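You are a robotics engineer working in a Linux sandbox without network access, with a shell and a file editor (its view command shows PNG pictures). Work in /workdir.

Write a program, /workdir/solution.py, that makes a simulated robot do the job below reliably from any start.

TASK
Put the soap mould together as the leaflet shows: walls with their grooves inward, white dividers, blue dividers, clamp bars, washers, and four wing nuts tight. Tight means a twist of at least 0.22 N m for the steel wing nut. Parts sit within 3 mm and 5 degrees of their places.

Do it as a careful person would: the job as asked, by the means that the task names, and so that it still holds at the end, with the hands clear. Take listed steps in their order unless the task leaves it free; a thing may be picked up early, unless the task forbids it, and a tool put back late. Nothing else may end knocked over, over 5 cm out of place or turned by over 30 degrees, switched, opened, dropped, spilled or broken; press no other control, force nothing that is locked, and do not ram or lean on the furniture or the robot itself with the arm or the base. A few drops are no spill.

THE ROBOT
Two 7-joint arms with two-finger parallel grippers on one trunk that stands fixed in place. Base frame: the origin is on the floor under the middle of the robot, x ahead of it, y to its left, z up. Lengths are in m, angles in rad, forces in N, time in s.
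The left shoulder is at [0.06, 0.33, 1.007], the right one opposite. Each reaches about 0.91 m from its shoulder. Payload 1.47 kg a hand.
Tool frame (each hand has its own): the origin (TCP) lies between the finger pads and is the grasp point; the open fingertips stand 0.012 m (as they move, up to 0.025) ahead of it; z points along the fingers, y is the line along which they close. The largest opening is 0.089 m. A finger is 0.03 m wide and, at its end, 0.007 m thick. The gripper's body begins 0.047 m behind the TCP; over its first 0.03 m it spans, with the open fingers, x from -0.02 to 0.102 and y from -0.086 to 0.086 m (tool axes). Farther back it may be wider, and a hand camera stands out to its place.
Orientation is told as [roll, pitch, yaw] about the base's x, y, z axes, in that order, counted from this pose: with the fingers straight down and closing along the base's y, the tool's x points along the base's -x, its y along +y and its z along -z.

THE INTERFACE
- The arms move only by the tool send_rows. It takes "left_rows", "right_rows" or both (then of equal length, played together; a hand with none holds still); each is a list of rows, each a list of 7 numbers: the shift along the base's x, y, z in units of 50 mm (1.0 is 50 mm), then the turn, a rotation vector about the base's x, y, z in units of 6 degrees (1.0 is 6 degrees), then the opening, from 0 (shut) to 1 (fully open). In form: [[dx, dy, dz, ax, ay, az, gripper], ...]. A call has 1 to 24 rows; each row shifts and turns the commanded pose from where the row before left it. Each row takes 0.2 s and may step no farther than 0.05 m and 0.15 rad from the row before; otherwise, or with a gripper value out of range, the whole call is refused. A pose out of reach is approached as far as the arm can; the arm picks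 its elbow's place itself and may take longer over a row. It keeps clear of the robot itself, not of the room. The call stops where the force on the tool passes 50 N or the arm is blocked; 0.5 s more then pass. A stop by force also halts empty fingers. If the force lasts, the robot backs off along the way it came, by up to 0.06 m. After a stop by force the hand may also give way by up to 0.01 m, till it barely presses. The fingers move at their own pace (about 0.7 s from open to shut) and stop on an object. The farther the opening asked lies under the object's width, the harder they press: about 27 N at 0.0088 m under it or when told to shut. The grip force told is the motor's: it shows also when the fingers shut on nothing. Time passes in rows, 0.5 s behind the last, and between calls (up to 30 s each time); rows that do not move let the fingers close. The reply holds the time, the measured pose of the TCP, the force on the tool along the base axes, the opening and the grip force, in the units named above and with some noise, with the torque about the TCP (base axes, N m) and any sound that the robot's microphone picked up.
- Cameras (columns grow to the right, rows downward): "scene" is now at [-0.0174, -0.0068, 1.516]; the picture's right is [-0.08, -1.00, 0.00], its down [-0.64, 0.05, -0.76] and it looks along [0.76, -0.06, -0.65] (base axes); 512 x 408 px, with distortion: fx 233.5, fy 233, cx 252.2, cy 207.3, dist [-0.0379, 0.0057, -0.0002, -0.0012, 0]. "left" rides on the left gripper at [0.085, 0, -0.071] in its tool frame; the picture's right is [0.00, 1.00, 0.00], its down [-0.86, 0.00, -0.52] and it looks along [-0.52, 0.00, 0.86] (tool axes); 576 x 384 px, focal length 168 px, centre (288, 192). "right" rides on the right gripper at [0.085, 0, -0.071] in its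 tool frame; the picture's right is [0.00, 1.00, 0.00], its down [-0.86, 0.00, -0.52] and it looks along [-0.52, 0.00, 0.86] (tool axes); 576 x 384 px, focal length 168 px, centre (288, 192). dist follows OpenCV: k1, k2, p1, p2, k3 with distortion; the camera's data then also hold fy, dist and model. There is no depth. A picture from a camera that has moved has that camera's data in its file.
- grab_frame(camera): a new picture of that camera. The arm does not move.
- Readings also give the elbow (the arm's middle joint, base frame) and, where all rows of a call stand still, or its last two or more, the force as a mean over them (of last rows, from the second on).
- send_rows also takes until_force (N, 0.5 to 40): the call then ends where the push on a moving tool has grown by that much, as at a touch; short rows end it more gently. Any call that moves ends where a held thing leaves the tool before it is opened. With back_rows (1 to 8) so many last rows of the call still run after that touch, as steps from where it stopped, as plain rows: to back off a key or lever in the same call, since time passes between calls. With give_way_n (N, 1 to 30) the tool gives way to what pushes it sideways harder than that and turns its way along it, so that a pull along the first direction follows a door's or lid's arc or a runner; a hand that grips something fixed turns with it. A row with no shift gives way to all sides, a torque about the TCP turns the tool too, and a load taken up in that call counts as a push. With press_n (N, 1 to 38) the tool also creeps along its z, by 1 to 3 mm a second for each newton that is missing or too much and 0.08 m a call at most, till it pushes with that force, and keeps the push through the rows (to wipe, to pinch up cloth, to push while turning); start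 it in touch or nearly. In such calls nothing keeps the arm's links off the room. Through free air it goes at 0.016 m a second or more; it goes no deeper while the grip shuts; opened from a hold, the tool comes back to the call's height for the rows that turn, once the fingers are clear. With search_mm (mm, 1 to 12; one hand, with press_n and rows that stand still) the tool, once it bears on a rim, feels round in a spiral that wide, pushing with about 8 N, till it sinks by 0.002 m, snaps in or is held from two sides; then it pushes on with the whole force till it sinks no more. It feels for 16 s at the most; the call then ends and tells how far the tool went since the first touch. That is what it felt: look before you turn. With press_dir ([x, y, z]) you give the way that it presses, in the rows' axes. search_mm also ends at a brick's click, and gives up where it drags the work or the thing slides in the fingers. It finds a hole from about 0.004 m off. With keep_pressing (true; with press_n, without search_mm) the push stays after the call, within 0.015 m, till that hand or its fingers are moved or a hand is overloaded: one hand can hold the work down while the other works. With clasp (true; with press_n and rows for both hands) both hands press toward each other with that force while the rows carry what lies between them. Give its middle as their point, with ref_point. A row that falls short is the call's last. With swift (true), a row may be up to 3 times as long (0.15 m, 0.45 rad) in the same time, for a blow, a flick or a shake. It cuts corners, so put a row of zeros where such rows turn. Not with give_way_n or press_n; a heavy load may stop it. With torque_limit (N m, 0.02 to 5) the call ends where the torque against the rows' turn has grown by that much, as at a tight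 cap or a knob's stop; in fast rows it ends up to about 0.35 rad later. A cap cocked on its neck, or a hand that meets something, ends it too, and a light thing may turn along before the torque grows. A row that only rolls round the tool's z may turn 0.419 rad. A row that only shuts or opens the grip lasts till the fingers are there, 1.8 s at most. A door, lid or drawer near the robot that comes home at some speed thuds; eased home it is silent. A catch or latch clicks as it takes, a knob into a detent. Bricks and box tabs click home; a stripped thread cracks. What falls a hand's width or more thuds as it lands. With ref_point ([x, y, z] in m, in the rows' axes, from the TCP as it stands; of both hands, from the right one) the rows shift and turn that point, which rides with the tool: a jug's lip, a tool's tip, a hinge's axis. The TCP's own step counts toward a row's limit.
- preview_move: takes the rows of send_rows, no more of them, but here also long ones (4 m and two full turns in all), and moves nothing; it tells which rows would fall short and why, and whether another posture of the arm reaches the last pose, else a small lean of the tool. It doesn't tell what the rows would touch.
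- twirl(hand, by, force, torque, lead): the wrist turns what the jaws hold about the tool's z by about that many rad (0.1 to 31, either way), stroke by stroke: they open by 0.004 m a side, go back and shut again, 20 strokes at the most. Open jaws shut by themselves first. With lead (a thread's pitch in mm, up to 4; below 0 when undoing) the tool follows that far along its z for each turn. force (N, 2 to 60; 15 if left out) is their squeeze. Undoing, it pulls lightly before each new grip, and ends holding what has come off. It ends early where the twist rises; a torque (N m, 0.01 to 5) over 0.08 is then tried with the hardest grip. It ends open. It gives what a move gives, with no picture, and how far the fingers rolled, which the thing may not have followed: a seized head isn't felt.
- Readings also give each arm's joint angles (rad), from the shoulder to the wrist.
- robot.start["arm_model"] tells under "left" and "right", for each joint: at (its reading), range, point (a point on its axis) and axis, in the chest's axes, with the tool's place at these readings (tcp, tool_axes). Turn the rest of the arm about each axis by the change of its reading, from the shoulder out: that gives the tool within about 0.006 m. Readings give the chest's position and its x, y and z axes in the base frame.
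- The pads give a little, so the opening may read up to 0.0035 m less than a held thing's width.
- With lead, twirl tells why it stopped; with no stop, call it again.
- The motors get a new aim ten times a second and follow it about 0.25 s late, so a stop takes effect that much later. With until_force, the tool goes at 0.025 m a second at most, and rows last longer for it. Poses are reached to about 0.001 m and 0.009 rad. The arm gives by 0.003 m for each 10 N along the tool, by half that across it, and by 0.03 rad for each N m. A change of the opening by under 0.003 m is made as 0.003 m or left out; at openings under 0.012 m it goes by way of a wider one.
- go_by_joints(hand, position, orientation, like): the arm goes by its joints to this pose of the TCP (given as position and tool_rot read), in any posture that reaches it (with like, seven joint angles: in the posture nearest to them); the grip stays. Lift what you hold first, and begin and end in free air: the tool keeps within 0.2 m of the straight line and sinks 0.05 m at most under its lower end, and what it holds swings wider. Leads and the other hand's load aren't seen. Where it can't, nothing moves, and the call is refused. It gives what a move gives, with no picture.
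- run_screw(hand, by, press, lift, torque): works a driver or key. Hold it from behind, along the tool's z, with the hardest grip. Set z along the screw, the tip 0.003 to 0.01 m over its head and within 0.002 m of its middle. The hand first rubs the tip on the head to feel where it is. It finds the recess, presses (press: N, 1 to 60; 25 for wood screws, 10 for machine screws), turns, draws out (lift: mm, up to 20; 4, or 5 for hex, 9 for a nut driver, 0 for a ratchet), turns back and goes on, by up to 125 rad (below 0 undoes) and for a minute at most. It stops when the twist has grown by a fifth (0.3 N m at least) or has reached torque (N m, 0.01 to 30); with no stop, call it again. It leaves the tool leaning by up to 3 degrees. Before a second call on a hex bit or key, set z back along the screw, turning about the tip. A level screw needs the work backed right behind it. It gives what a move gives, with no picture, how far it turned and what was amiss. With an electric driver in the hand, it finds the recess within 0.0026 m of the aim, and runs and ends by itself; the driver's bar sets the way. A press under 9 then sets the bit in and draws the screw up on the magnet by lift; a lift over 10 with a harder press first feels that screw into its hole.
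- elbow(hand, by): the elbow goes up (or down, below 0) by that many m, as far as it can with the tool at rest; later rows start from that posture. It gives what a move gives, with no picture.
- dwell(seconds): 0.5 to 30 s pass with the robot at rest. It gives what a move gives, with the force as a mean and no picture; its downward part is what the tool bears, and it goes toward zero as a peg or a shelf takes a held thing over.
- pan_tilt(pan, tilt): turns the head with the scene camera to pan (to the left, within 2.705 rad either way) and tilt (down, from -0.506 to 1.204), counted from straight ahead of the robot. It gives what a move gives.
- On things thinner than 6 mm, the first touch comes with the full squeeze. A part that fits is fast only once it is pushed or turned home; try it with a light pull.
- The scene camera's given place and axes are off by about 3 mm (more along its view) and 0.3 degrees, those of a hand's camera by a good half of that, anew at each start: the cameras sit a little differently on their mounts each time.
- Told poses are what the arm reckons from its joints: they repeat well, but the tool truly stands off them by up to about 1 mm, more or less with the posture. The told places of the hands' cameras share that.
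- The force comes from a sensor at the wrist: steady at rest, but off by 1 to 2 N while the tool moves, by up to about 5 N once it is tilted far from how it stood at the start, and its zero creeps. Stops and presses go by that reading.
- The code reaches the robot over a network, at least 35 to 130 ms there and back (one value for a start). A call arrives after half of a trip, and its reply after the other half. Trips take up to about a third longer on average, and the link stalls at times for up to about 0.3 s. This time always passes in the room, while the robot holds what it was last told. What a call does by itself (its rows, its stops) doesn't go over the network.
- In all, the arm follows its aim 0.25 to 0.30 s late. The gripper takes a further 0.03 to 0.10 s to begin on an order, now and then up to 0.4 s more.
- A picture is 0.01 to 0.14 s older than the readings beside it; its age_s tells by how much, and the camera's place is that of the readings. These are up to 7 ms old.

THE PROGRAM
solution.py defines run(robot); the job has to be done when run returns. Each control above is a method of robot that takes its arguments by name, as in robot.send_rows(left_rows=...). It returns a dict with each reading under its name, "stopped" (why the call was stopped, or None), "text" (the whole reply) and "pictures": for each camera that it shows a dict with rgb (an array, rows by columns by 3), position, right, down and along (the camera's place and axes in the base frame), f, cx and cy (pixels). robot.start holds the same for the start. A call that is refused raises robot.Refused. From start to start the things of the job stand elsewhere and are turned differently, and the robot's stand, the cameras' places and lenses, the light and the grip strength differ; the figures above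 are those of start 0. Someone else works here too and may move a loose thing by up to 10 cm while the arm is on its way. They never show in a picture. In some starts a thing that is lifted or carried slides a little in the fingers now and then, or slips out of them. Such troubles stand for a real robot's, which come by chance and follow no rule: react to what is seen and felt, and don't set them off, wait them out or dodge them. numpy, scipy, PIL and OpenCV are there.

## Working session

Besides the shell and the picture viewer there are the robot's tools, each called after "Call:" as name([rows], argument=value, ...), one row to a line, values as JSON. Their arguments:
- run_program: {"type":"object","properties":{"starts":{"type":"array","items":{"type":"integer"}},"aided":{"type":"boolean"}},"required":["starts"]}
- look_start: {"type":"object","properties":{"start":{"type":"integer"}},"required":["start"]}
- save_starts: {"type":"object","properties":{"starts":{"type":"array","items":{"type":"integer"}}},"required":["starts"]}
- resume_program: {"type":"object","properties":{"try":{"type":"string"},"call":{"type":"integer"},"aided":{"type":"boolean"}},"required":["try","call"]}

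Start 0 reads:
time: 0.0
left_position: [0.4303, 0.1698, 1.0141]
left_tool_rot: [0.0, 0.0, 0.0]
left_contact_force: [0.0, 0.0, 0.0]
left_ft_torque: [0.0, 0.0, 0.0]
left_width: 0.0888
left_gripper_force: 0.1
left_joint angles: [0.684, -0.257, -0.25, 2.162, -0.066, 1.229, -2.677]
left_elbow: [0.0488, 0.3561, 1.303]
right_position: [0.4013, -0.231, 1.0944]
right_tool_rot: [0.002, 0.0, -0.002]
right_contact_force: [0.0, 0.0, 0.0]
right_ft_torque: [0.0, 0.0, 0.0]
right_width: 0.0888
right_gripper_force: 0.0
right_joint angles: [1.356, -0.642, -0.749, 2.054, -0.419, 1.587, -2.431]
right_elbow: [0.0638, -0.4792, 1.2651]
chest position: [0.0001, -0.0, 1.0069]
chest axes: [[1.0, -0.0002, 0.0], [0.0002, 1.0, 0.0], [0.0, 0.0, 1.0]]
head pan, tilt: [-0.08, 0.702]
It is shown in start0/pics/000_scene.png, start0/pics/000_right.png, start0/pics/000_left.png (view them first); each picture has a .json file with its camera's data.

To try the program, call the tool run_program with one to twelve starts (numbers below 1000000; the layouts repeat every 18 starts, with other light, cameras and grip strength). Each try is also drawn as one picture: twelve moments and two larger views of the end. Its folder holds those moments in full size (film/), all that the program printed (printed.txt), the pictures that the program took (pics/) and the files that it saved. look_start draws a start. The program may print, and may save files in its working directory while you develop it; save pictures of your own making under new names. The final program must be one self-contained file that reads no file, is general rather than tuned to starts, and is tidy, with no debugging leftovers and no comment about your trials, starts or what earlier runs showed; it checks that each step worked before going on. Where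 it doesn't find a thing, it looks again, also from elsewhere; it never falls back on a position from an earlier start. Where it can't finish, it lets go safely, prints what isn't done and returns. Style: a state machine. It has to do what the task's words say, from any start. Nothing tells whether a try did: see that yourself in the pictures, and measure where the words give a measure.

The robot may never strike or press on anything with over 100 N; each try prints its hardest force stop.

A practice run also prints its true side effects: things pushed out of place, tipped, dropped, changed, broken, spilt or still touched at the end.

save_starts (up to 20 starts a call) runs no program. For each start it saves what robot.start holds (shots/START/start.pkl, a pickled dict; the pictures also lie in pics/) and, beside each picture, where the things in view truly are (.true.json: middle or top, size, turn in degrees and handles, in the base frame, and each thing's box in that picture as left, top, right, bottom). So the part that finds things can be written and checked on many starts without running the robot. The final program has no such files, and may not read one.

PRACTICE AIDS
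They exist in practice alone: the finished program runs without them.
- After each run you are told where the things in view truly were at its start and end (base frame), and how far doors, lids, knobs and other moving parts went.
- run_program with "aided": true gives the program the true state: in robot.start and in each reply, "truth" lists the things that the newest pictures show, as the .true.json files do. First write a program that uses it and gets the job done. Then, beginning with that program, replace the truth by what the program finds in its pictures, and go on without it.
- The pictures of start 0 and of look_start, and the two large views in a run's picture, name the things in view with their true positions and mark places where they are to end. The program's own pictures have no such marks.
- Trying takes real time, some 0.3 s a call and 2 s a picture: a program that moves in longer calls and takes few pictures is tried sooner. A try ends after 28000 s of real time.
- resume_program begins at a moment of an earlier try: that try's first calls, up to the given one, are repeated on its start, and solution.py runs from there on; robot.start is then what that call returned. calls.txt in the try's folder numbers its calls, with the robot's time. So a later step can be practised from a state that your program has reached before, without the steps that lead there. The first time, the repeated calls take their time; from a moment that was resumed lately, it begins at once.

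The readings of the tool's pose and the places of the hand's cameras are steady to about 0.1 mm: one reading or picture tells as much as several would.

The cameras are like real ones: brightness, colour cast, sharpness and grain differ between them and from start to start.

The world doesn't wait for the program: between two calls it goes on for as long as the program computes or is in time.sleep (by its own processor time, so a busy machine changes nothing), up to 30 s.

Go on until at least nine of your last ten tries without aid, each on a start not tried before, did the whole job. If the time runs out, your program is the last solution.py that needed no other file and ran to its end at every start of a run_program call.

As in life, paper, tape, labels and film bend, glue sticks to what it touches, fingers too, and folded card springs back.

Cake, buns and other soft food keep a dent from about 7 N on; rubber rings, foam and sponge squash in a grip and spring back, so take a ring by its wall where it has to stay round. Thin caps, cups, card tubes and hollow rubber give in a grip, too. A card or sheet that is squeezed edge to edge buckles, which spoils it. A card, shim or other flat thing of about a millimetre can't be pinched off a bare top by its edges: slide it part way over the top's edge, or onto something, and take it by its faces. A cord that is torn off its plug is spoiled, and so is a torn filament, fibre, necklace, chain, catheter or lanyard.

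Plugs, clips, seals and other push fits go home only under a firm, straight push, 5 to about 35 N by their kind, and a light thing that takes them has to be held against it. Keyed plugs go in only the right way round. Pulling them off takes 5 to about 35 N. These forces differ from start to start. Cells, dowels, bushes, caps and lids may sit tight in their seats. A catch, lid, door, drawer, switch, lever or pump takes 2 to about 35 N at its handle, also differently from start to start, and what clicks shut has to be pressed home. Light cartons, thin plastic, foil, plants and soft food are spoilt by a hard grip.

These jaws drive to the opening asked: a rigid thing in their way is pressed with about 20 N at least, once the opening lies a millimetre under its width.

```bash
cd /workdir; ls -laR . | head -60; for f in start0/pics/*.json; do echo $f; cat $f; echo; done; nproc; free -g
```

```text
.:
total 16
drwxr-xr-x  4 agent agent 4096 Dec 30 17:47 .
drwxr-xr-x 22 root  root  4096 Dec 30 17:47 ..
drwxr-xr-x  2 agent agent 4096 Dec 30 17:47 pics
drwxr-xr-x  3 agent agent 4096 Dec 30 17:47 start0

./pics:
total 8
drwxr-xr-x 2 agent agent 4096 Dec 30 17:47 .
drwxr-xr-x 4 agent agent 4096 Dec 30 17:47 ..

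./start0:
total 12
drwxr-xr-x 3 agent agent 4096 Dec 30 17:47 .
drwxr-xr-x 4 agent agent 4096 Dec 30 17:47 ..
drwxr-xr-x 2 agent agent 4096 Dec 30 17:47 pics

./start0/pics:
total 956
drwxr-xr-x 2 agent agent   4096 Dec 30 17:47 .
drwxr-xr-x 3 agent agent   4096 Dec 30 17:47 ..
-rw-r--r-- 1 agent agent    194 Jan  1  1970 000_left.json
-rw-r--r-- 1 agent agent 311578 Jan  1  1970 000_left.png
-rw-r--r-- 1 agent agent    196 Jan  1  1970 000_right.json
-rw-r--r-- 1 agent agent 354216 Jan  1  1970 000_right.png
-rw-r--r-- 1 agent agent    279 Jan  1  1970 000_scene.json
-rw-r--r-- 1 agent agent 286201 Jan  1  1970 000_scene.png
start0/pics/000_left.json
{"position": [0.3461, 0.1702, 1.0843], "right": [0.0014, 1.0, -0.0003], "down": [0.8566, -0.0011, 0.516], "along": [0.516, -0.001, -0.8566], "f": 167.9, "cx": 288.0, "cy": 192.0, "age_s": 0.101}
start0/pics/000_right.json
{"position": [0.3158, -0.2309, 1.1651], "right": [0.0017, 1.0, 0.0009], "down": [0.8564, -0.002, 0.5164], "along": [0.5164, -0.0002, -0.8564], "f": 167.9, "cx": 288.0, "cy": 192.0, "age_s": 0.125}
start0/pics/000_scene.json
{"position": [-0.0174, -0.0068, 1.516], "right": [-0.0804, -0.9968, 0.0], "down": [-0.643, 0.0519, -0.7641], "along": [0.7616, -0.0615, -0.6451], "f": 233.5, "cx": 252.2, "cy": 207.3, "fy": 233.0, "dist": [-0.0379, 0.0057, -0.0002, -0.0012, 0], "model": "radial", "age_s": 0.094}
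2
               total        used        free      shared  buff/cache   available
Mem:               3           0           3           0           0           3
Swap:              0           0           0
```

View /workdir/start0/pics/000_scene.png

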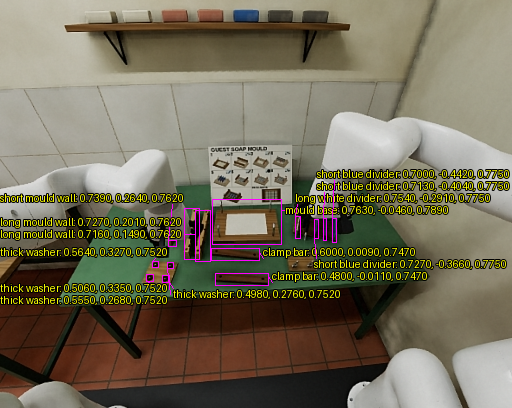

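View /workdir/start0/pics/000_right.png

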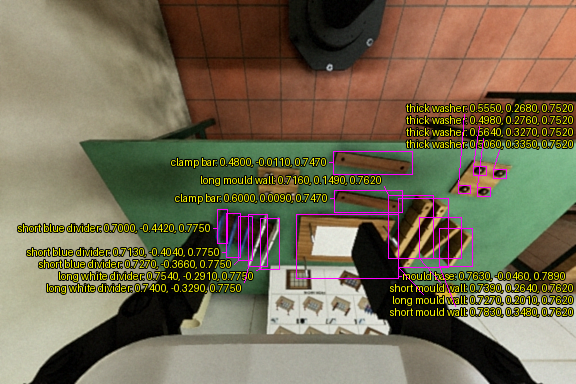

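View /workdir/start0/pics/000_left.png

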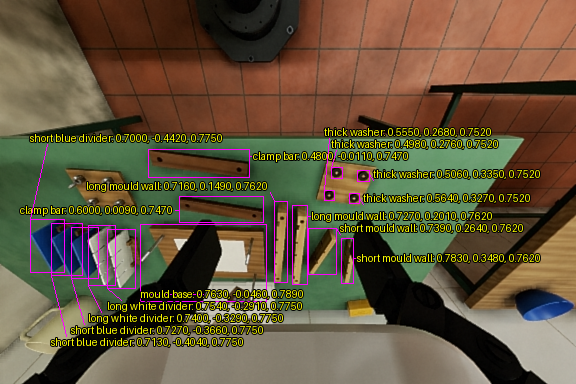

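Call:
save_starts(starts=[0,1,2,3,4,5,6,7,8,9,10,11,12,13,14,15,16,17])

```text
shots/0: start.pkl, pics/000_scene.true.json, pics/000_right.true.json, pics/000_left.true.json
shots/1: start.pkl, pics/000_scene.true.json, pics/000_right.true.json, pics/000_left.true.json
shots/2: start.pkl, pics/000_scene.true.json, pics/000_right.true.json, pics/000_left.true.json
shots/3: start.pkl, pics/000_scene.true.json, pics/000_right.true.json, pics/000_left.true.json
shots/4: start.pkl, pics/000_scene.true.json, pics/000_right.true.json, pics/000_left.true.json
shots/5: start.pkl, pics/000_scene.true.json, pics/000_right.true.json, pics/000_left.true.json
shots/6: start.pkl, pics/000_scene.true.json, pics/000_right.true.json, pics/000_left.true.json
shots/7: start.pkl, pics/000_scene.true.json, pics/000_right.true.json, pics/000_left.true.json
shots/8: start.pkl, pics/000_scene.true.json, pics/000_right.true.json, pics/000_left.true.json
shots/9: start.pkl, pics/000_scene.true.json, pics/000_right.true.json, pics/000_left.true.json
shots/10: start.pkl, pics/000_scene.true.json, pics/000_right.true.json, pics/000_left.true.json
shots/11: start.pkl, pics/000_scene.true.json, pics/000_right.true.json, pics/000_left.true.json
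shots/12: start.pkl, pics/000_scene.true.json, pics/000_right.true.json, pics/000_left.true.json
shots/13: start.pkl, pics/000_scene.true.json, pics/000_right.true.json, pics/000_left.true.json
shots/14: start.pkl, pics/000_scene.true.json, pics/000_right.true.json, pics/000_left.true.json
shots/15: start.pkl, pics/000_scene.true.json, pics/000_right.true.json, pics/000_left.true.json
shots/16: start.pkl, pics/000_scene.true.json, pics/000_right.true.json, pics/000_left.true.json
shots/17: start.pkl, pics/000_scene.true.json, pics/000_right.true.json, pics/000_left.true.json
```

```bash
cd /workdir; python3 -c "
import sys; print(sys.version)
import numpy, scipy, cv2, PIL; print(numpy.__version__, scipy.__version__, cv2.__version__, PIL.__version__)
"; pip list 2>/dev/null | head -50; which gcc g++ cc
```

```text
3.13.15 (main, Aug  5 2026, 12:25:43) [GCC 15.3.0]
2.3.5 1.16.1 4.12.0 12.3.0which: no gcc in (/usr/local/sbin:/usr/local/bin:/usr/sbin:/usr/bin:/sbin:/bin)
which: no g++ in (/usr/local/sbin:/usr/local/bin:/usr/sbin:/usr/bin:/sbin:/bin)
which: no cc in (/usr/local/sbin:/usr/local/bin:/usr/sbin:/usr/bin:/sbin:/bin)
```

```bash
cd /workdir; ls -R shots/0; for c in scene left right; do cat shots/0/pics/000_$c.true.json; echo; echo; done; python3 -c "
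import pickle
s=pickle.load(open('shots/0/start.pkl','rb'))
for k,v in s.items():
    if k=='pictures':
        for c,p in v.items(): print(c,{a:(b if a!='rgb' else b.shape) for a,b in p.items()})
    else: print(k,':',v)
"
```

```text
shots/0:
pics
start.pkl

shots/0/pics:
000_left.json
000_left.png
000_left.true.json
000_right.json
000_right.png
000_right.true.json
000_scene.json
000_scene.png
000_scene.true.json
{"time_s": 0.0, "things": [{"name": "mould base", "centre": [0.763, -0.046, 0.789], "size": [0.296, 0.208, 0.099], "yaw": -93.0, "tilt": 0, "foot_top_z": [0.74, 0.839], "box": [212, 199, 281, 244]}, {"name": "long mould wall", "centre": [0.716, 0.149, 0.762], "size": [0.268, 0.02, 0.045], "yaw": 176.0, "tilt": 0, "foot_top_z": [0.74, 0.785], "box": [195, 210, 210, 261]}, {"name": "short mould wall", "centre": [0.739, 0.264, 0.762], "size": [0.148, 0.012, 0.045], "yaw": 161.0, "tilt": 0, "foot_top_z": [0.74, 0.785], "box": [168, 240, 176, 246]}, {"name": "clamp bar", "centre": [0.48, -0.011, 0.747], "size": [0.196, 0.032, 0.015], "yaw": -98.0, "tilt": 0, "foot_top_z": [0.74, 0.755], "box": [215, 273, 268, 285]}, {"name": "long mould wall", "centre": [0.727, 0.201, 0.762], "size": [0.268, 0.02, 0.045], "yaw": 178.0, "tilt": 0, "foot_top_z": [0.74, 0.785], "box": [184, 208, 199, 259]}, {"name": "short mould wall", "centre": [0.783, 0.348, 0.762], "size": [0.148, 0.012, 0.045], "yaw": -176.0, "tilt": 0, "foot_top_z": [0.74, 0.785]}, {"name": "clamp bar", "centre": [0.6, 0.009, 0.747], "size": [0.196, 0.032, 0.015], "yaw": -101.0, "tilt": 0, "foot_top_z": [0.74, 0.755], "box": [211, 248, 259, 260]}, {"name": "long white divider", "centre": [0.754, -0.291, 0.775], "size": [0.194, 0.004, 0.055], "yaw": -20.0, "tilt": 0, "foot_top_z": [0.748, 0.803], "box": [295, 216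, 300, 238]}, {"name": "long white divider", "centre": [0.74, -0.329, 0.775], "size": [0.194, 0.004, 0.055], "yaw": -20.0, "tilt": 0, "foot_top_z": [0.748, 0.803]}, {"name": "short blue divider", "centre": [0.727, -0.366, 0.775], "size": [0.148, 0.004, 0.055], "yaw": -20.0, "tilt": 0, "foot_top_z": [0.748, 0.803], "box": [314, 219, 318, 238]}, {"name": "short blue divider", "centre": [0.713, -0.404, 0.775], "size": [0.148, 0.004, 0.055], "yaw": -20.0, "tilt": 0, "foot_top_z": [0.748, 0.803], "box": [323, 218, 326, 240]}, {"name": "short blue divider", "centre": [0.7, -0.442, 0.775], "size": [0.148, 0.004, 0.055], "yaw": -20.0, "tilt": 0, "foot_top_z": [0.748, 0.803], "box": [332, 218, 336, 242]}, {"name": "thick washer", "centre": [0.506, 0.335, 0.752], "size": [0.022, 0.022, 0.009], "yaw": -98.0, "tilt": 0, "foot_top_z": [0.748, 0.757], "box": [146, 274, 153, 281]}, {"name": "thick washer", "centre": [0.564, 0.327, 0.752], "size": [0.022, 0.022, 0.009], "yaw": -98.0, "tilt": 0, "foot_top_z": [0.748, 0.757], "box": [152, 261, 158, 267]}, {"name": "thick washer", "centre": [0.498, 0.276, 0.752], "size": [0.022, 0.022, 0.009], "yaw": -98.0, "tilt": 0, "foot_top_z": [0.748, 0.757], "box": [162, 275, 169, 282]}, {"name": "thick washer", "centre": [0.555, 0.268, 0.752], "size": [0.022, 0.022, 0.009], "yaw": -98.0, "tilt": 0, "foot_top_z": [0.748, 0.757], "box": [167, 262, 173, 268]}]}

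{"time_s": 0.0, "things": [{"name": "mould base", "centre": [0.763, -0.046, 0.789], "size": [0.296, 0.208, 0.099], "yaw": -93.0, "tilt": 0, "foot_top_z": [0.74, 0.839], "box": [140, 224, 266, 301]}, {"name": "long mould wall", "centre": [0.716, 0.149, 0.762], "size": [0.268, 0.02, 0.045], "yaw": 176.0, "tilt": 0, "foot_top_z": [0.74, 0.785], "box": [274, 201, 287, 282]}, {"name": "short mould wall", "centre": [0.739, 0.264, 0.762], "size": [0.148, 0.012, 0.045], "yaw": 161.0, "tilt": 0, "foot_top_z": [0.74, 0.785], "box": [308, 228, 336, 274]}, {"name": "clamp bar", "centre": [0.48, -0.011, 0.747], "size": [0.196, 0.032, 0.015], "yaw": -98.0, "tilt": 0, "foot_top_z": [0.74, 0.755], "box": [148, 149, 249, 177]}, {"name": "long mould wall", "centre": [0.727, 0.201, 0.762], "size": [0.268, 0.02, 0.045], "yaw": 178.0, "tilt": 0, "foot_top_z": [0.74, 0.785], "box": [292, 205, 307, 284]}, {"name": "short mould wall", "centre": [0.783, 0.348, 0.762], "size": [0.148, 0.012, 0.045], "yaw": -176.0, "tilt": 0, "foot_top_z": [0.74, 0.785], "box": [341, 238, 353, 283]}, {"name": "clamp bar", "centre": [0.6, 0.009, 0.747], "size": [0.196, 0.032, 0.015], "yaw": -101.0, "tilt": 0, "foot_top_z": [0.74, 0.755], "box": [179, 196, 263, 222]}, {"name": "long white divider", "centre": [0.754, -0.291, 0.775], "size": [0.194, 0.004, 0.055], "yaw": -20.0, "tilt": 0, "foot_top_z": [0.748, 0.803], "box": [107, 229, 135, 288]}, {"name": "long white divider", "centre": [0.74, -0.329, 0.775], "size": [0.194, 0.004, 0.055], "yaw": -20.0, "tilt": 0, "foot_top_z": [0.748, 0.803], "box": [88, 225, 115, 285]}, {"name": "short blue divider", "centre": [0.727, -0.366, 0.775], "size": [0.148, 0.004, 0.055], "yaw": -20.0, "tilt": 0, "foot_top_z": [0.748, 0.803], "box": [71, 227, 98, 278]}, {"name": "short blue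 divider", "centre": [0.713, -0.404, 0.775], "size": [0.148, 0.004, 0.055], "yaw": -20.0, "tilt": 0, "foot_top_z": [0.748, 0.803], "box": [51, 223, 82, 275]}, {"name": "short blue divider", "centre": [0.7, -0.442, 0.775], "size": [0.148, 0.004, 0.055], "yaw": -20.0, "tilt": 0, "foot_top_z": [0.748, 0.803], "box": [30, 219, 64, 272]}, {"name": "thick washer", "centre": [0.506, 0.335, 0.752], "size": [0.022, 0.022, 0.009], "yaw": -98.0, "tilt": 0, "foot_top_z": [0.748, 0.757], "box": [357, 170, 369, 181]}, {"name": "thick washer", "centre": [0.564, 0.327, 0.752], "size": [0.022, 0.022, 0.009], "yaw": -98.0, "tilt": 0, "foot_top_z": [0.748, 0.757], "box": [349, 193, 359, 203]}, {"name": "thick washer", "centre": [0.498, 0.276, 0.752], "size": [0.022, 0.022, 0.009], "yaw": -98.0, "tilt": 0, "foot_top_z": [0.748, 0.757], "box": [331, 167, 342, 178]}, {"name": "thick washer", "centre": [0.555, 0.268, 0.752], "size": [0.022, 0.022, 0.009], "yaw": -98.0, "tilt": 0, "foot_top_z": [0.748, 0.757], "box": [324, 190, 334, 200]}]}

{"time_s": 0.0, "things": [{"name": "mould base", "centre": [0.763, -0.046, 0.789], "size": [0.296, 0.208, 0.099], "yaw": -93.0, "tilt": 0, "foot_top_z": [0.74, 0.839], "box": [296, 214, 398, 278]}, {"name": "long mould wall", "centre": [0.716, 0.149, 0.762], "size": [0.268, 0.02, 0.045], "yaw": 176.0, "tilt": 0, "foot_top_z": [0.74, 0.785], "box": [388, 195, 433, 258]}, {"name": "short mould wall", "centre": [0.739, 0.264, 0.762], "size": [0.148, 0.012, 0.045], "yaw": 161.0, "tilt": 0, "foot_top_z": [0.74, 0.785], "box": [419, 217, 461, 258]}, {"name": "clamp bar", "centre": [0.48, -0.011, 0.747], "size": [0.196, 0.032, 0.015], "yaw": -98.0, "tilt": 0, "foot_top_z": [0.74, 0.755], "box": [333, 151, 412, 174]}, {"name": "long mould wall", "centre": [0.727,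 0.201, 0.762], "size": [0.268, 0.02, 0.045], "yaw": 178.0, "tilt": 0, "foot_top_z": [0.74, 0.785], "box": [398, 198, 448, 267]}, {"name": "short mould wall", "centre": [0.783, 0.348, 0.762], "size": [0.148, 0.012, 0.045], "yaw": -176.0, "tilt": 0, "foot_top_z": [0.74, 0.785], "box": [439, 228, 472, 266]}, {"name": "clamp bar", "centre": [0.6, 0.009, 0.747], "size": [0.196, 0.032, 0.015], "yaw": -101.0, "tilt": 0, "foot_top_z": [0.74, 0.755], "box": [334, 190, 402, 212]}, {"name": "long white divider", "centre": [0.754, -0.291, 0.775], "size": [0.194, 0.004, 0.055], "yaw": -20.0, "tilt": 0, "foot_top_z": [0.748, 0.803], "box": [260, 218, 279, 269]}, {"name": "long white divider", "centre": [0.74, -0.329, 0.775], "size": [0.194, 0.004, 0.055], "yaw": -20.0, "tilt": 0, "foot_top_z": [0.748, 0.803], "box": [248, 214, 267, 266]}, {"name": "short blue divider", "centre": [0.727, -0.366, 0.775], "size": [0.148, 0.004, 0.055], "yaw": -20.0, "tilt": 0, "foot_top_z": [0.748, 0.803], "box": [238, 216, 252, 260]}, {"name": "short blue divider", "centre": [0.713, -0.404, 0.775], "size": [0.148, 0.004, 0.055], "yaw": -20.0, "tilt": 0, "foot_top_z": [0.748, 0.803], "box": [226, 213, 240, 257]}, {"name": "short blue divider", "centre": [0.7, -0.442, 0.775], "size": [0.148, 0.004, 0.055], "yaw": -20.0, "tilt": 0, "foot_top_z": [0.748, 0.803], "box": [217, 209, 227, 243]}, {"name": "thick washer", "centre": [0.506, 0.335, 0.752], "size": [0.022, 0.022, 0.009], "yaw": -98.0, "tilt": 0, "foot_top_z": [0.748, 0.757], "box": [493, 169, 506, 178]}, {"name": "thick washer", "centre": [0.564, 0.327, 0.752], "size": [0.022, 0.022, 0.009], "yaw": -98.0, "tilt": 0, "foot_top_z": [0.748, 0.757], "box": [477, 187, 490, 196]}, {"name": "thick washer", "centre": [0.498, 0.276, 0.752], "size": [0.022,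 0.022, 0.009], "yaw": -98.0, "tilt": 0, "foot_top_z": [0.748, 0.757], "box": [473, 166, 486, 175]}, {"name": "thick washer", "centre": [0.555, 0.268, 0.752], "size": [0.022, 0.022, 0.009], "yaw": -98.0, "tilt": 0, "foot_top_z": [0.748, 0.757], "box": [458, 185, 470, 193]}]}

stopped : None
text : time: 0.0
left_position: [0.4303, 0.1698, 1.0141]
left_tool_rot: [0.0, 0.0, 0.0]
left_contact_force: [0.0, 0.0, 0.0]
left_ft_torque: [0.0, 0.0, 0.0]
left_width: 0.0888
left_gripper_force: 0.1
left_joint angles: [0.684, -0.257, -0.25, 2.162, -0.066, 1.229, -2.677]
left_elbow: [0.0488, 0.3561, 1.303]
right_position: [0.4013, -0.231, 1.0944]
right_tool_rot: [0.002, 0.0, -0.002]
right_contact_force: [0.0, 0.0, 0.0]
right_ft_torque: [0.0, 0.0, 0.0]
right_width: 0.0888
right_gripper_force: 0.0
right_joint angles: [1.356, -0.642, -0.749, 2.054, -0.419, 1.587, -2.431]
right_elbow: [0.0638, -0.4792, 1.2651]
chest position: [0.0001, -0.0, 1.0069]
chest axes: [[1.0, -0.0002, 0.0], [0.0002, 1.0, 0.0], [0.0, 0.0, 1.0]]
head pan, tilt: [-0.08, 0.702]
time : 0.0
left_position : [0.4303, 0.1698, 1.0141]
left_tool_rot : [0.0, 0.0, 0.0]
left_contact_force : [0.0, 0.0, 0.0]
left_ft_torque : [0.0, 0.0, 0.0]
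left_width : 0.0888
left_gripper_force : 0.1
left_joint angles : [0.684, -0.257, -0.25, 2.162, -0.066, 1.229, -2.677]
left_elbow : [0.0488, 0.3561, 1.303]
right_position : [0.4013, -0.231, 1.0944]
right_tool_rot : [0.002, 0.0, -0.002]
right_contact_force : [0.0, 0.0, 0.0]
right_ft_torque : [0.0, 0.0, 0.0]
right_width : 0.0888
right_gripper_force : 0.0
right_joint angles : [1.356, -0.642, -0.749, 2.054, -0.419, 1.587, -2.431]
right_elbow : [0.0638, -0.4792, 1.2651]
chest position : [0.0001, -0.0, 1.0069]
chest axes : [[1.0, -0.0002, 0.0], [0.0002, 1.0, 0.0], [0.0, 0.0, 1.0]]
head pan, tilt : [-0.08, 0.702]
scene {'position': array([-0.0174, -0.0068,  1.516 ]), 'right': array([-0.0804, -0.9968,  0.    ]), 'down': array([-0.643 ,  0.0519, -0.7641]), 'along': array([ 0.7616, -0.0615, -0.6451]), 'f': 233.5, 'cx': 252.2, 'cy': 207.3, 'fy': 233.0, 'dist': array([-0.0379,  0.0057, -0.0002, -0.0012,  0.    ]), 'model': 'radial', 'age_s': 0.094, 'rgb': (408, 512, 3)}
right {'position': array([ 0.3158, -0.2309,  1.1651]), 'right': array([1.7e-03, 1.0e+00, 9.0e-04]), 'down': array([ 0.8564, -0.002 ,  0.5164]), 'along': array([ 5.164e-01, -2.000e-04, -8.564e-01]), 'f': 167.9, 'cx': 288.0, 'cy': 192.0, 'age_s': 0.125, 'rgb': (384, 576, 3)}
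left {'position': array([0.3461, 0.1702, 1.0843]), 'right': array([ 1.4e-03,  1.0e+00, -3.0e-04]), 'down': array([ 0.8566, -0.0011,  0.516 ]), 'along': array([ 0.516 , -0.001 , -0.8566]), 'f': 167.9, 'cx': 288.0, 'cy': 192.0, 'age_s': 0.101, 'rgb': (384, 576, 3)}
arm_model : {'left': {'at': [0.68417, -0.25621, -0.24888, 2.16316, -0.06632, 1.22801, -2.67646], 'range': [[-3.05433, 3.05433], [-2.02458, 2.05949], [-3.05433, 3.05433], [-0.05236, 3.15905], [-3.05433, 3.05433], [-1.65806, 3.10669], [-3.05433, 3.05433]], 'point': [[0.06, 0.33, 0.0], [0.06, 0.33, 0.0], [0.0025, 0.3769, 0.2834], [0.0488, 0.3558, 0.2963], [0.3626, 0.204, 0.254], [0.3626, 0.204, 0.254], [0.4305, 0.1699, 0.1569]], 'axis': [[0.0, 0.0, -1.0], [0.6321, 0.7749, 0.0], [0.1964, -0.1602, -0.9674], [0.4279, 0.9017, -0.0624], [-0.8416, 0.4227, 0.3363], [0.4488, 0.8936, -0.0001], [0.0003, -0.0001, 1.0]], 'slides': [False, False, False, False, False, False, False], 'tcp': [0.4304, 0.1699, 0.0071], 'tool_axes': [[-1.0, 0.0003, 0.0003], [0.0003, 1.0, 0.0001], [-0.0003, 0.0001, -1.0]]}, 'right': {'at': [1.35595, -0.6428, -0.74805, 2.05408, -0.41923, 1.58703, -2.43142], 'range': [[-3.05433, 3.05433], [-2.02458, 2.05949], [-3.05433, 3.05433], [-0.05236, 3.15905], [-3.05433, 3.05433], [-1.65806, 3.10669], [-3.05433, 3.05433]], 'point': [[0.06, -0.33, 0.0], [0.06, -0.33, 0.0], [0.0226, -0.5016, 0.2345], [0.064, -0.4791, 0.2576], [0.3435, -0.2808, 0.3342], [0.3435, -0.2808, 0.3342], [0.4012, -0.2311, 0.2373]], 'axis': [[0.0, 0.0, 1.0], [-0.977, 0.2132, 0.0], [-0.1278, -0.5856, 0.8005], [-0.6001, 0.6882, 0.4077], [0.7586, 0.6514, 0.0171], [-0.6515, 0.7587, 0.0008], [0.0001, 0.0012, -1.0]], 'slides': [False, False, False, False, False, False, False], 'tcp': [0.4012, -0.231, 0.0875], 'tool_axes': [[-1.0, 0.0007, -0.0001],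 [0.0007, 1.0, 0.0012], [0.0001, 0.0012, -1.0]]}}
```

```bash
cd /workdir; mkdir -p tmp; cat > up.py <<'E'
import sys, cv2
# usage: up.py in out x0 y0 x1 y1 scale
a=sys.argv
im=cv2.imread(a[1]); x0,y0,x1,y1,s=map(int,a[3:8])
cv2.imwrite(a[2],cv2.resize(im[y0:y1,x0:x1],None,fx=s,fy=s,interpolation=cv2.INTER_CUBIC))
E
python3 up.py shots/0/pics/000_scene.png tmp/a.png 130 130 370 300 6
python3 up.py shots/0/pics/000_left.png tmp/b.png 20 130 400 320 4
python3 - <<'E'
import json,glob
for s in range(18):
    T={}
    for c in ['scene','left','right']:
        for t in json.load(open(f'/workdir/shots/{s}/pics/000_{c}.true.json'))['things']:
            T[(t['name'],tuple(t['centre']))]=t
    print('---',s)
    print('; '.join(f"{k[0].replace('mould ','').replace('divider','div')} {k[1][0]:.3f},{k[1][1]:.3f},{k[1][2]:.3f} {t['yaw']:.0f}"+(f" tilt{t['tilt']}" if t['tilt'] else '') for k,t in sorted(T.items())))
E
```

```text
--- 0
clamp bar 0.480,-0.011,0.747 -98; clamp bar 0.600,0.009,0.747 -101; long wall 0.716,0.149,0.762 176; long wall 0.727,0.201,0.762 178; long white div 0.740,-0.329,0.775 -20; long white div 0.754,-0.291,0.775 -20; base 0.763,-0.046,0.789 -93; short blue div 0.700,-0.442,0.775 -20; short blue div 0.713,-0.404,0.775 -20; short blue div 0.727,-0.366,0.775 -20; short wall 0.739,0.264,0.762 161; short wall 0.783,0.348,0.762 -176; thick washer 0.498,0.276,0.752 -98; thick washer 0.506,0.335,0.752 -98; thick washer 0.555,0.268,0.752 -98; thick washer 0.564,0.327,0.752 -98
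--- 1
clamp bar 0.520,-0.001,0.747 -82; clamp bar 0.593,0.003,0.747 -90; long wall 0.730,0.217,0.762 176; long wall 0.738,0.165,0.762 178; long white div 0.766,-0.339,0.775 -35; long white div 0.789,-0.307,0.775 -35; base 0.755,-0.035,0.789 -100; short blue div 0.697,-0.437,0.775 -35; short blue div 0.720,-0.405,0.775 -35; short blue div 0.743,-0.372,0.775 -35; short wall 0.687,0.272,0.762 -175; short wall 0.866,0.318,0.762 160; thick washer 0.491,0.272,0.752 -94; thick washer 0.495,0.332,0.752 -94; thick washer 0.549,0.268,0.752 -94; thick washer 0.553,0.328,0.752 -94
--- 2
clamp bar 0.498,-0.121,0.747 -92; clamp bar 0.574,-0.095,0.747 -85; long wall 0.610,0.153,0.762 176; long wall 0.739,0.205,0.762 -178; long white div 0.770,-0.344,0.775 -18; long white div 0.783,-0.306,0.775 -18; base 0.759,-0.053,0.789 -88; short blue div 0.733,-0.458,0.775 -18; short blue div 0.745,-0.420,0.775 -18; short blue div 0.758,-0.382,0.775 -18; short wall 0.717,0.361,0.762 -160; short wall 0.748,0.278,0.762 175; thick washer 0.486,0.230,0.752 -94; thick washer 0.490,0.290,0.752 -94; thick washer 0.544,0.226,0.752 -94; thick washer 0.548,0.286,0.752 -94
--- 3
clamp bar 0.490,0.004,0.747 -94; clamp bar 0.568,-0.019,0.747 -88; long wall 0.655,0.218,0.762 176; long wall 0.727,0.161,0.762 176; long white div 0.743,-0.304,0.775 -3; long white div 0.745,-0.264,0.775 -3; base 0.742,-0.047,0.789 -90; short blue div 0.737,-0.424,0.775 -3; short blue div 0.739,-0.384,0.775 -3; short blue div 0.741,-0.344,0.775 -3; short wall 0.731,0.271,0.762 179; short wall 0.867,0.323,0.762 -169; thick washer 0.528,0.343,0.752 -76; thick washer 0.542,0.285,0.752 -76; thick washer 0.584,0.358,0.752 -76; thick washer 0.599,0.299,0.752 -76
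--- 4
clamp bar 0.510,-0.065,0.747 -77; clamp bar 0.582,-0.050,0.747 -90; long wall 0.709,0.139,0.762 -177; long wall 0.760,0.218,0.762 -176; long white div 0.732,-0.299,0.775 27; long white div 0.750,-0.335,0.775 27; base 0.735,-0.053,0.789 -83; short blue div 0.768,-0.371,0.775 27; short blue div 0.786,-0.406,0.775 27; short blue div 0.803,-0.442,0.775 27; short wall 0.742,0.272,0.762 180; short wall 0.753,0.358,0.762 -175; thick washer 0.511,0.277,0.752 -96; thick washer 0.517,0.337,0.752 -96; thick washer 0.568,0.271,0.752 -96; thick washer 0.575,0.330,0.752 -96
--- 5
clamp bar 0.501,0.023,0.747 -98; clamp bar 0.585,-0.055,0.747 -91; long wall 0.684,0.165,0.762 -176; long wall 0.710,0.213,0.762 180; long white div 0.763,-0.330,0.775 -16; long white div 0.774,-0.291,0.775 -16; base 0.765,-0.021,0.789 -91; short blue div 0.730,-0.445,0.775 -16; short blue div 0.741,-0.406,0.775 -16; short blue div 0.752,-0.368,0.775 -16; short wall 0.665,0.320,0.762 165; short wall 0.737,0.260,0.762 172; thick washer 0.474,0.267,0.752 -92; thick washer 0.476,0.327,0.752 -92; thick washer 0.532,0.265,0.752 -92; thick washer 0.534,0.325,0.752 -92
--- 6
clamp bar 0.482,-0.040,0.747 -88; clamp bar 0.582,-0.023,0.747 -83; long wall 0.655,0.167,0.762 -177; long wall 0.725,0.225,0.762 179; long white div 0.734,-0.349,0.775 -16; long white div 0.745,-0.310,0.775 -16; base 0.753,-0.052,0.789 -84; short blue div 0.702,-0.464,0.775 -16; short blue div 0.712,-0.426,0.775 -16; short blue div 0.723,-0.387,0.775 -16; short wall 0.786,0.367,0.762 163; short wall 0.833,0.267,0.762 -179; thick washer 0.562,0.376,0.752 -74; thick washer 0.579,0.318,0.752 -74; thick washer 0.618,0.392,0.752 -74; thick washer 0.635,0.335,0.752 -74
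--- 7
clamp bar 0.521,-0.135,0.747 -86; clamp bar 0.590,-0.043,0.747 -97; long wall 0.691,0.153,0.762 175; long wall 0.740,0.207,0.762 180; long white div 0.767,-0.285,0.775 -8; long white div 0.772,-0.245,0.775 -8; base 0.757,-0.050,0.789 -92; short blue div 0.751,-0.404,0.775 -8; short blue div 0.756,-0.364,0.775 -8; short blue div 0.762,-0.325,0.775 -8; short wall 0.727,0.267,0.762 179; short wall 0.801,0.335,0.762 -149; thick washer 0.573,0.342,0.752 -108; thick washer 0.591,0.399,0.752 -108; thick washer 0.629,0.324,0.752 -108; thick washer 0.647,0.381,0.752 -108
--- 8
clamp bar 0.505,-0.012,0.747 -80; clamp bar 0.586,-0.076,0.747 -84; long wall 0.716,0.160,0.762 -174; long wall 0.722,0.220,0.762 -176; long white div 0.737,-0.256,0.775 20; long white div 0.751,-0.293,0.775 20; base 0.758,-0.044,0.789 -96; short blue div 0.764,-0.331,0.775 20; short blue div 0.778,-0.369,0.775 20; short blue div 0.791,-0.406,0.775 20; short wall 0.721,0.349,0.762 164; short wall 0.725,0.290,0.762 180; thick washer 0.484,0.312,0.752 -113; thick washer 0.507,0.367,0.752 -113; thick washer 0.537,0.289,0.752 -113; thick washer 0.561,0.344,0.752 -113
--- 9
clamp bar 0.510,-0.117,0.747 -75; clamp bar 0.582,-0.050,0.747 -90; long wall 0.646,0.205,0.762 -174; long wall 0.684,0.142,0.762 176; long white div 0.734,-0.305,0.775 30; long white div 0.754,-0.339,0.775 30; base 0.722,-0.045,0.789 -91; short blue div 0.774,-0.374,0.775 30; short blue div 0.794,-0.409,0.775 30; short blue div 0.814,-0.444,0.775 30; short wall 0.702,0.257,0.762 -179; short wall 0.716,0.361,0.762 159; thick washer 0.517,0.325,0.752 -106; thick washer 0.533,0.382,0.752 -106; thick washer 0.572,0.309,0.752 -106; thick washer 0.589,0.366,0.752 -106
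--- 10
clamp bar 0.504,0.005,0.747 -87; clamp bar 0.576,-0.034,0.747 -82; long wall 0.697,0.152,0.762 -179; long wall 0.708,0.206,0.762 -180; long white div 0.735,-0.320,0.775 -7; long white div 0.740,-0.281,0.775 -7; base 0.761,-0.063,0.789 -86; short blue div 0.720,-0.439,0.775 -7; short blue div 0.725,-0.400,0.775 -7; short blue div 0.730,-0.360,0.775 -7; short wall 0.821,0.323,0.762 178; short wall 0.834,0.274,0.762 -179; thick washer 0.553,0.314,0.752 -99; thick washer 0.563,0.373,0.752 -99; thick washer 0.610,0.305,0.752 -99; thick washer 0.620,0.364,0.752 -99
--- 11
clamp bar 0.492,-0.042,0.747 -91; clamp bar 0.601,0.018,0.747 -106; long wall 0.667,0.148,0.762 177; long wall 0.704,0.200,0.762 177; long white div 0.737,-0.310,0.775 -5; long white div 0.740,-0.270,0.775 -5; base 0.773,-0.047,0.789 -87; short blue div 0.727,-0.429,0.775 -5; short blue div 0.730,-0.390,0.775 -5; short blue div 0.734,-0.350,0.775 -5; short wall 0.725,0.360,0.762 -144; short wall 0.861,0.262,0.762 165; thick washer 0.524,0.359,0.752 -62; thick washer 0.553,0.306,0.752 -62; thick washer 0.575,0.386,0.752 -62; thick washer 0.604,0.333,0.752 -62
--- 12
clamp bar 0.499,-0.057,0.747 -106; clamp bar 0.587,-0.018,0.747 -92; long wall 0.645,0.225,0.762 179; long wall 0.666,0.164,0.762 176; long white div 0.765,-0.306,0.775 -15; long white div 0.776,-0.267,0.775 -15; base 0.735,-0.038,0.789 -90; short blue div 0.734,-0.421,0.775 -15; short blue div 0.744,-0.383,0.775 -15; short blue div 0.755,-0.344,0.775 -15; short wall 0.780,0.278,0.762 170; short wall 0.780,0.350,0.762 -158; thick washer 0.542,0.338,0.752 -90; thick washer 0.543,0.278,0.752 -90; thick washer 0.600,0.338,0.752 -90; thick washer 0.601,0.278,0.752 -90
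--- 13
clamp bar 0.505,-0.118,0.747 -97; clamp bar 0.569,-0.093,0.747 -88; long wall 0.718,0.146,0.762 -175; long wall 0.729,0.216,0.762 175; long white div 0.760,-0.321,0.775 -18; long white div 0.773,-0.283,0.775 -18; base 0.732,-0.069,0.789 -88; short blue div 0.724,-0.436,0.775 -18; short blue div 0.736,-0.398,0.775 -18; short blue div 0.748,-0.360,0.775 -18; short wall 0.792,0.279,0.762 170; short wall 0.817,0.354,0.762 175; thick washer 0.572,0.332,0.752 -96; thick washer 0.578,0.392,0.752 -96; thick washer 0.630,0.326,0.752 -96; thick washer 0.636,0.386,0.752 -96
--- 14
clamp bar 0.498,-0.099,0.747 -106; clamp bar 0.596,-0.051,0.747 -88; long wall 0.689,0.165,0.762 176; long wall 0.719,0.220,0.762 -179; long white div 0.746,-0.238,0.775 3; long white div 0.748,-0.278,0.775 3; base 0.746,-0.031,0.789 -88; short blue div 0.749,-0.318,0.775 3; short blue div 0.751,-0.358,0.775 3; short blue div 0.753,-0.398,0.775 3; short wall 0.725,0.275,0.762 -174; short wall 0.854,0.347,0.762 -158; thick washer 0.528,0.362,0.752 -66; thick washer 0.553,0.307,0.752 -66; thick washer 0.581,0.385,0.752 -66; thick washer 0.606,0.331,0.752 -66
--- 15
clamp bar 0.482,-0.024,0.747 -81; clamp bar 0.619,-0.146,0.747 -89; long wall 0.664,0.218,0.762 178; long wall 0.689,0.163,0.762 -174; long white div 0.760,-0.335,0.775 -20; long white div 0.773,-0.298,0.775 -20; base 0.769,-0.064,0.789 -90; short blue div 0.718,-0.448,0.775 -20; short blue div 0.732,-0.410,0.775 -20; short blue div 0.746,-0.373,0.775 -20; short wall 0.802,0.346,0.762 171; short wall 0.813,0.280,0.762 -178; thick washer 0.549,0.308,0.752 -104; thick washer 0.563,0.366,0.752 -104; thick washer 0.606,0.294,0.752 -104; thick washer 0.620,0.352,0.752 -104
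--- 16
clamp bar 0.483,-0.009,0.747 -79; clamp bar 0.580,-0.022,0.747 -92; long wall 0.679,0.144,0.762 -178; long wall 0.729,0.211,0.762 -177; long white div 0.749,-0.285,0.775 11; long white div 0.757,-0.324,0.775 11; base 0.774,-0.055,0.789 -82; short blue div 0.765,-0.363,0.775 11; short blue div 0.772,-0.403,0.775 11; short blue div 0.780,-0.442,0.775 11; short wall 0.716,0.274,0.762 173; short wall 0.733,0.366,0.762 -172; thick washer 0.486,0.264,0.752 -82; thick washer 0.494,0.204,0.752 -82; thick washer 0.544,0.272,0.752 -82; thick washer 0.552,0.212,0.752 -82
--- 17
clamp bar 0.492,-0.086,0.747 -105; clamp bar 0.578,-0.066,0.747 -82; long wall 0.646,0.224,0.762 178; long wall 0.717,0.171,0.762 -179; long white div 0.729,-0.277,0.775 -3; long white div 0.731,-0.237,0.775 -3; base 0.768,-0.028,0.789 -88; short blue div 0.724,-0.397,0.775 -3; short blue div 0.726,-0.357,0.775 -3; short blue div 0.727,-0.317,0.775 -3; short wall 0.736,0.318,0.762 170; short wall 0.760,0.270,0.762 177; thick washer 0.531,0.339,0.752 -118; thick washer 0.559,0.391,0.752 -118; thick washer 0.582,0.311,0.752 -118; thick washer 0.610,0.364,0.752 -118
```

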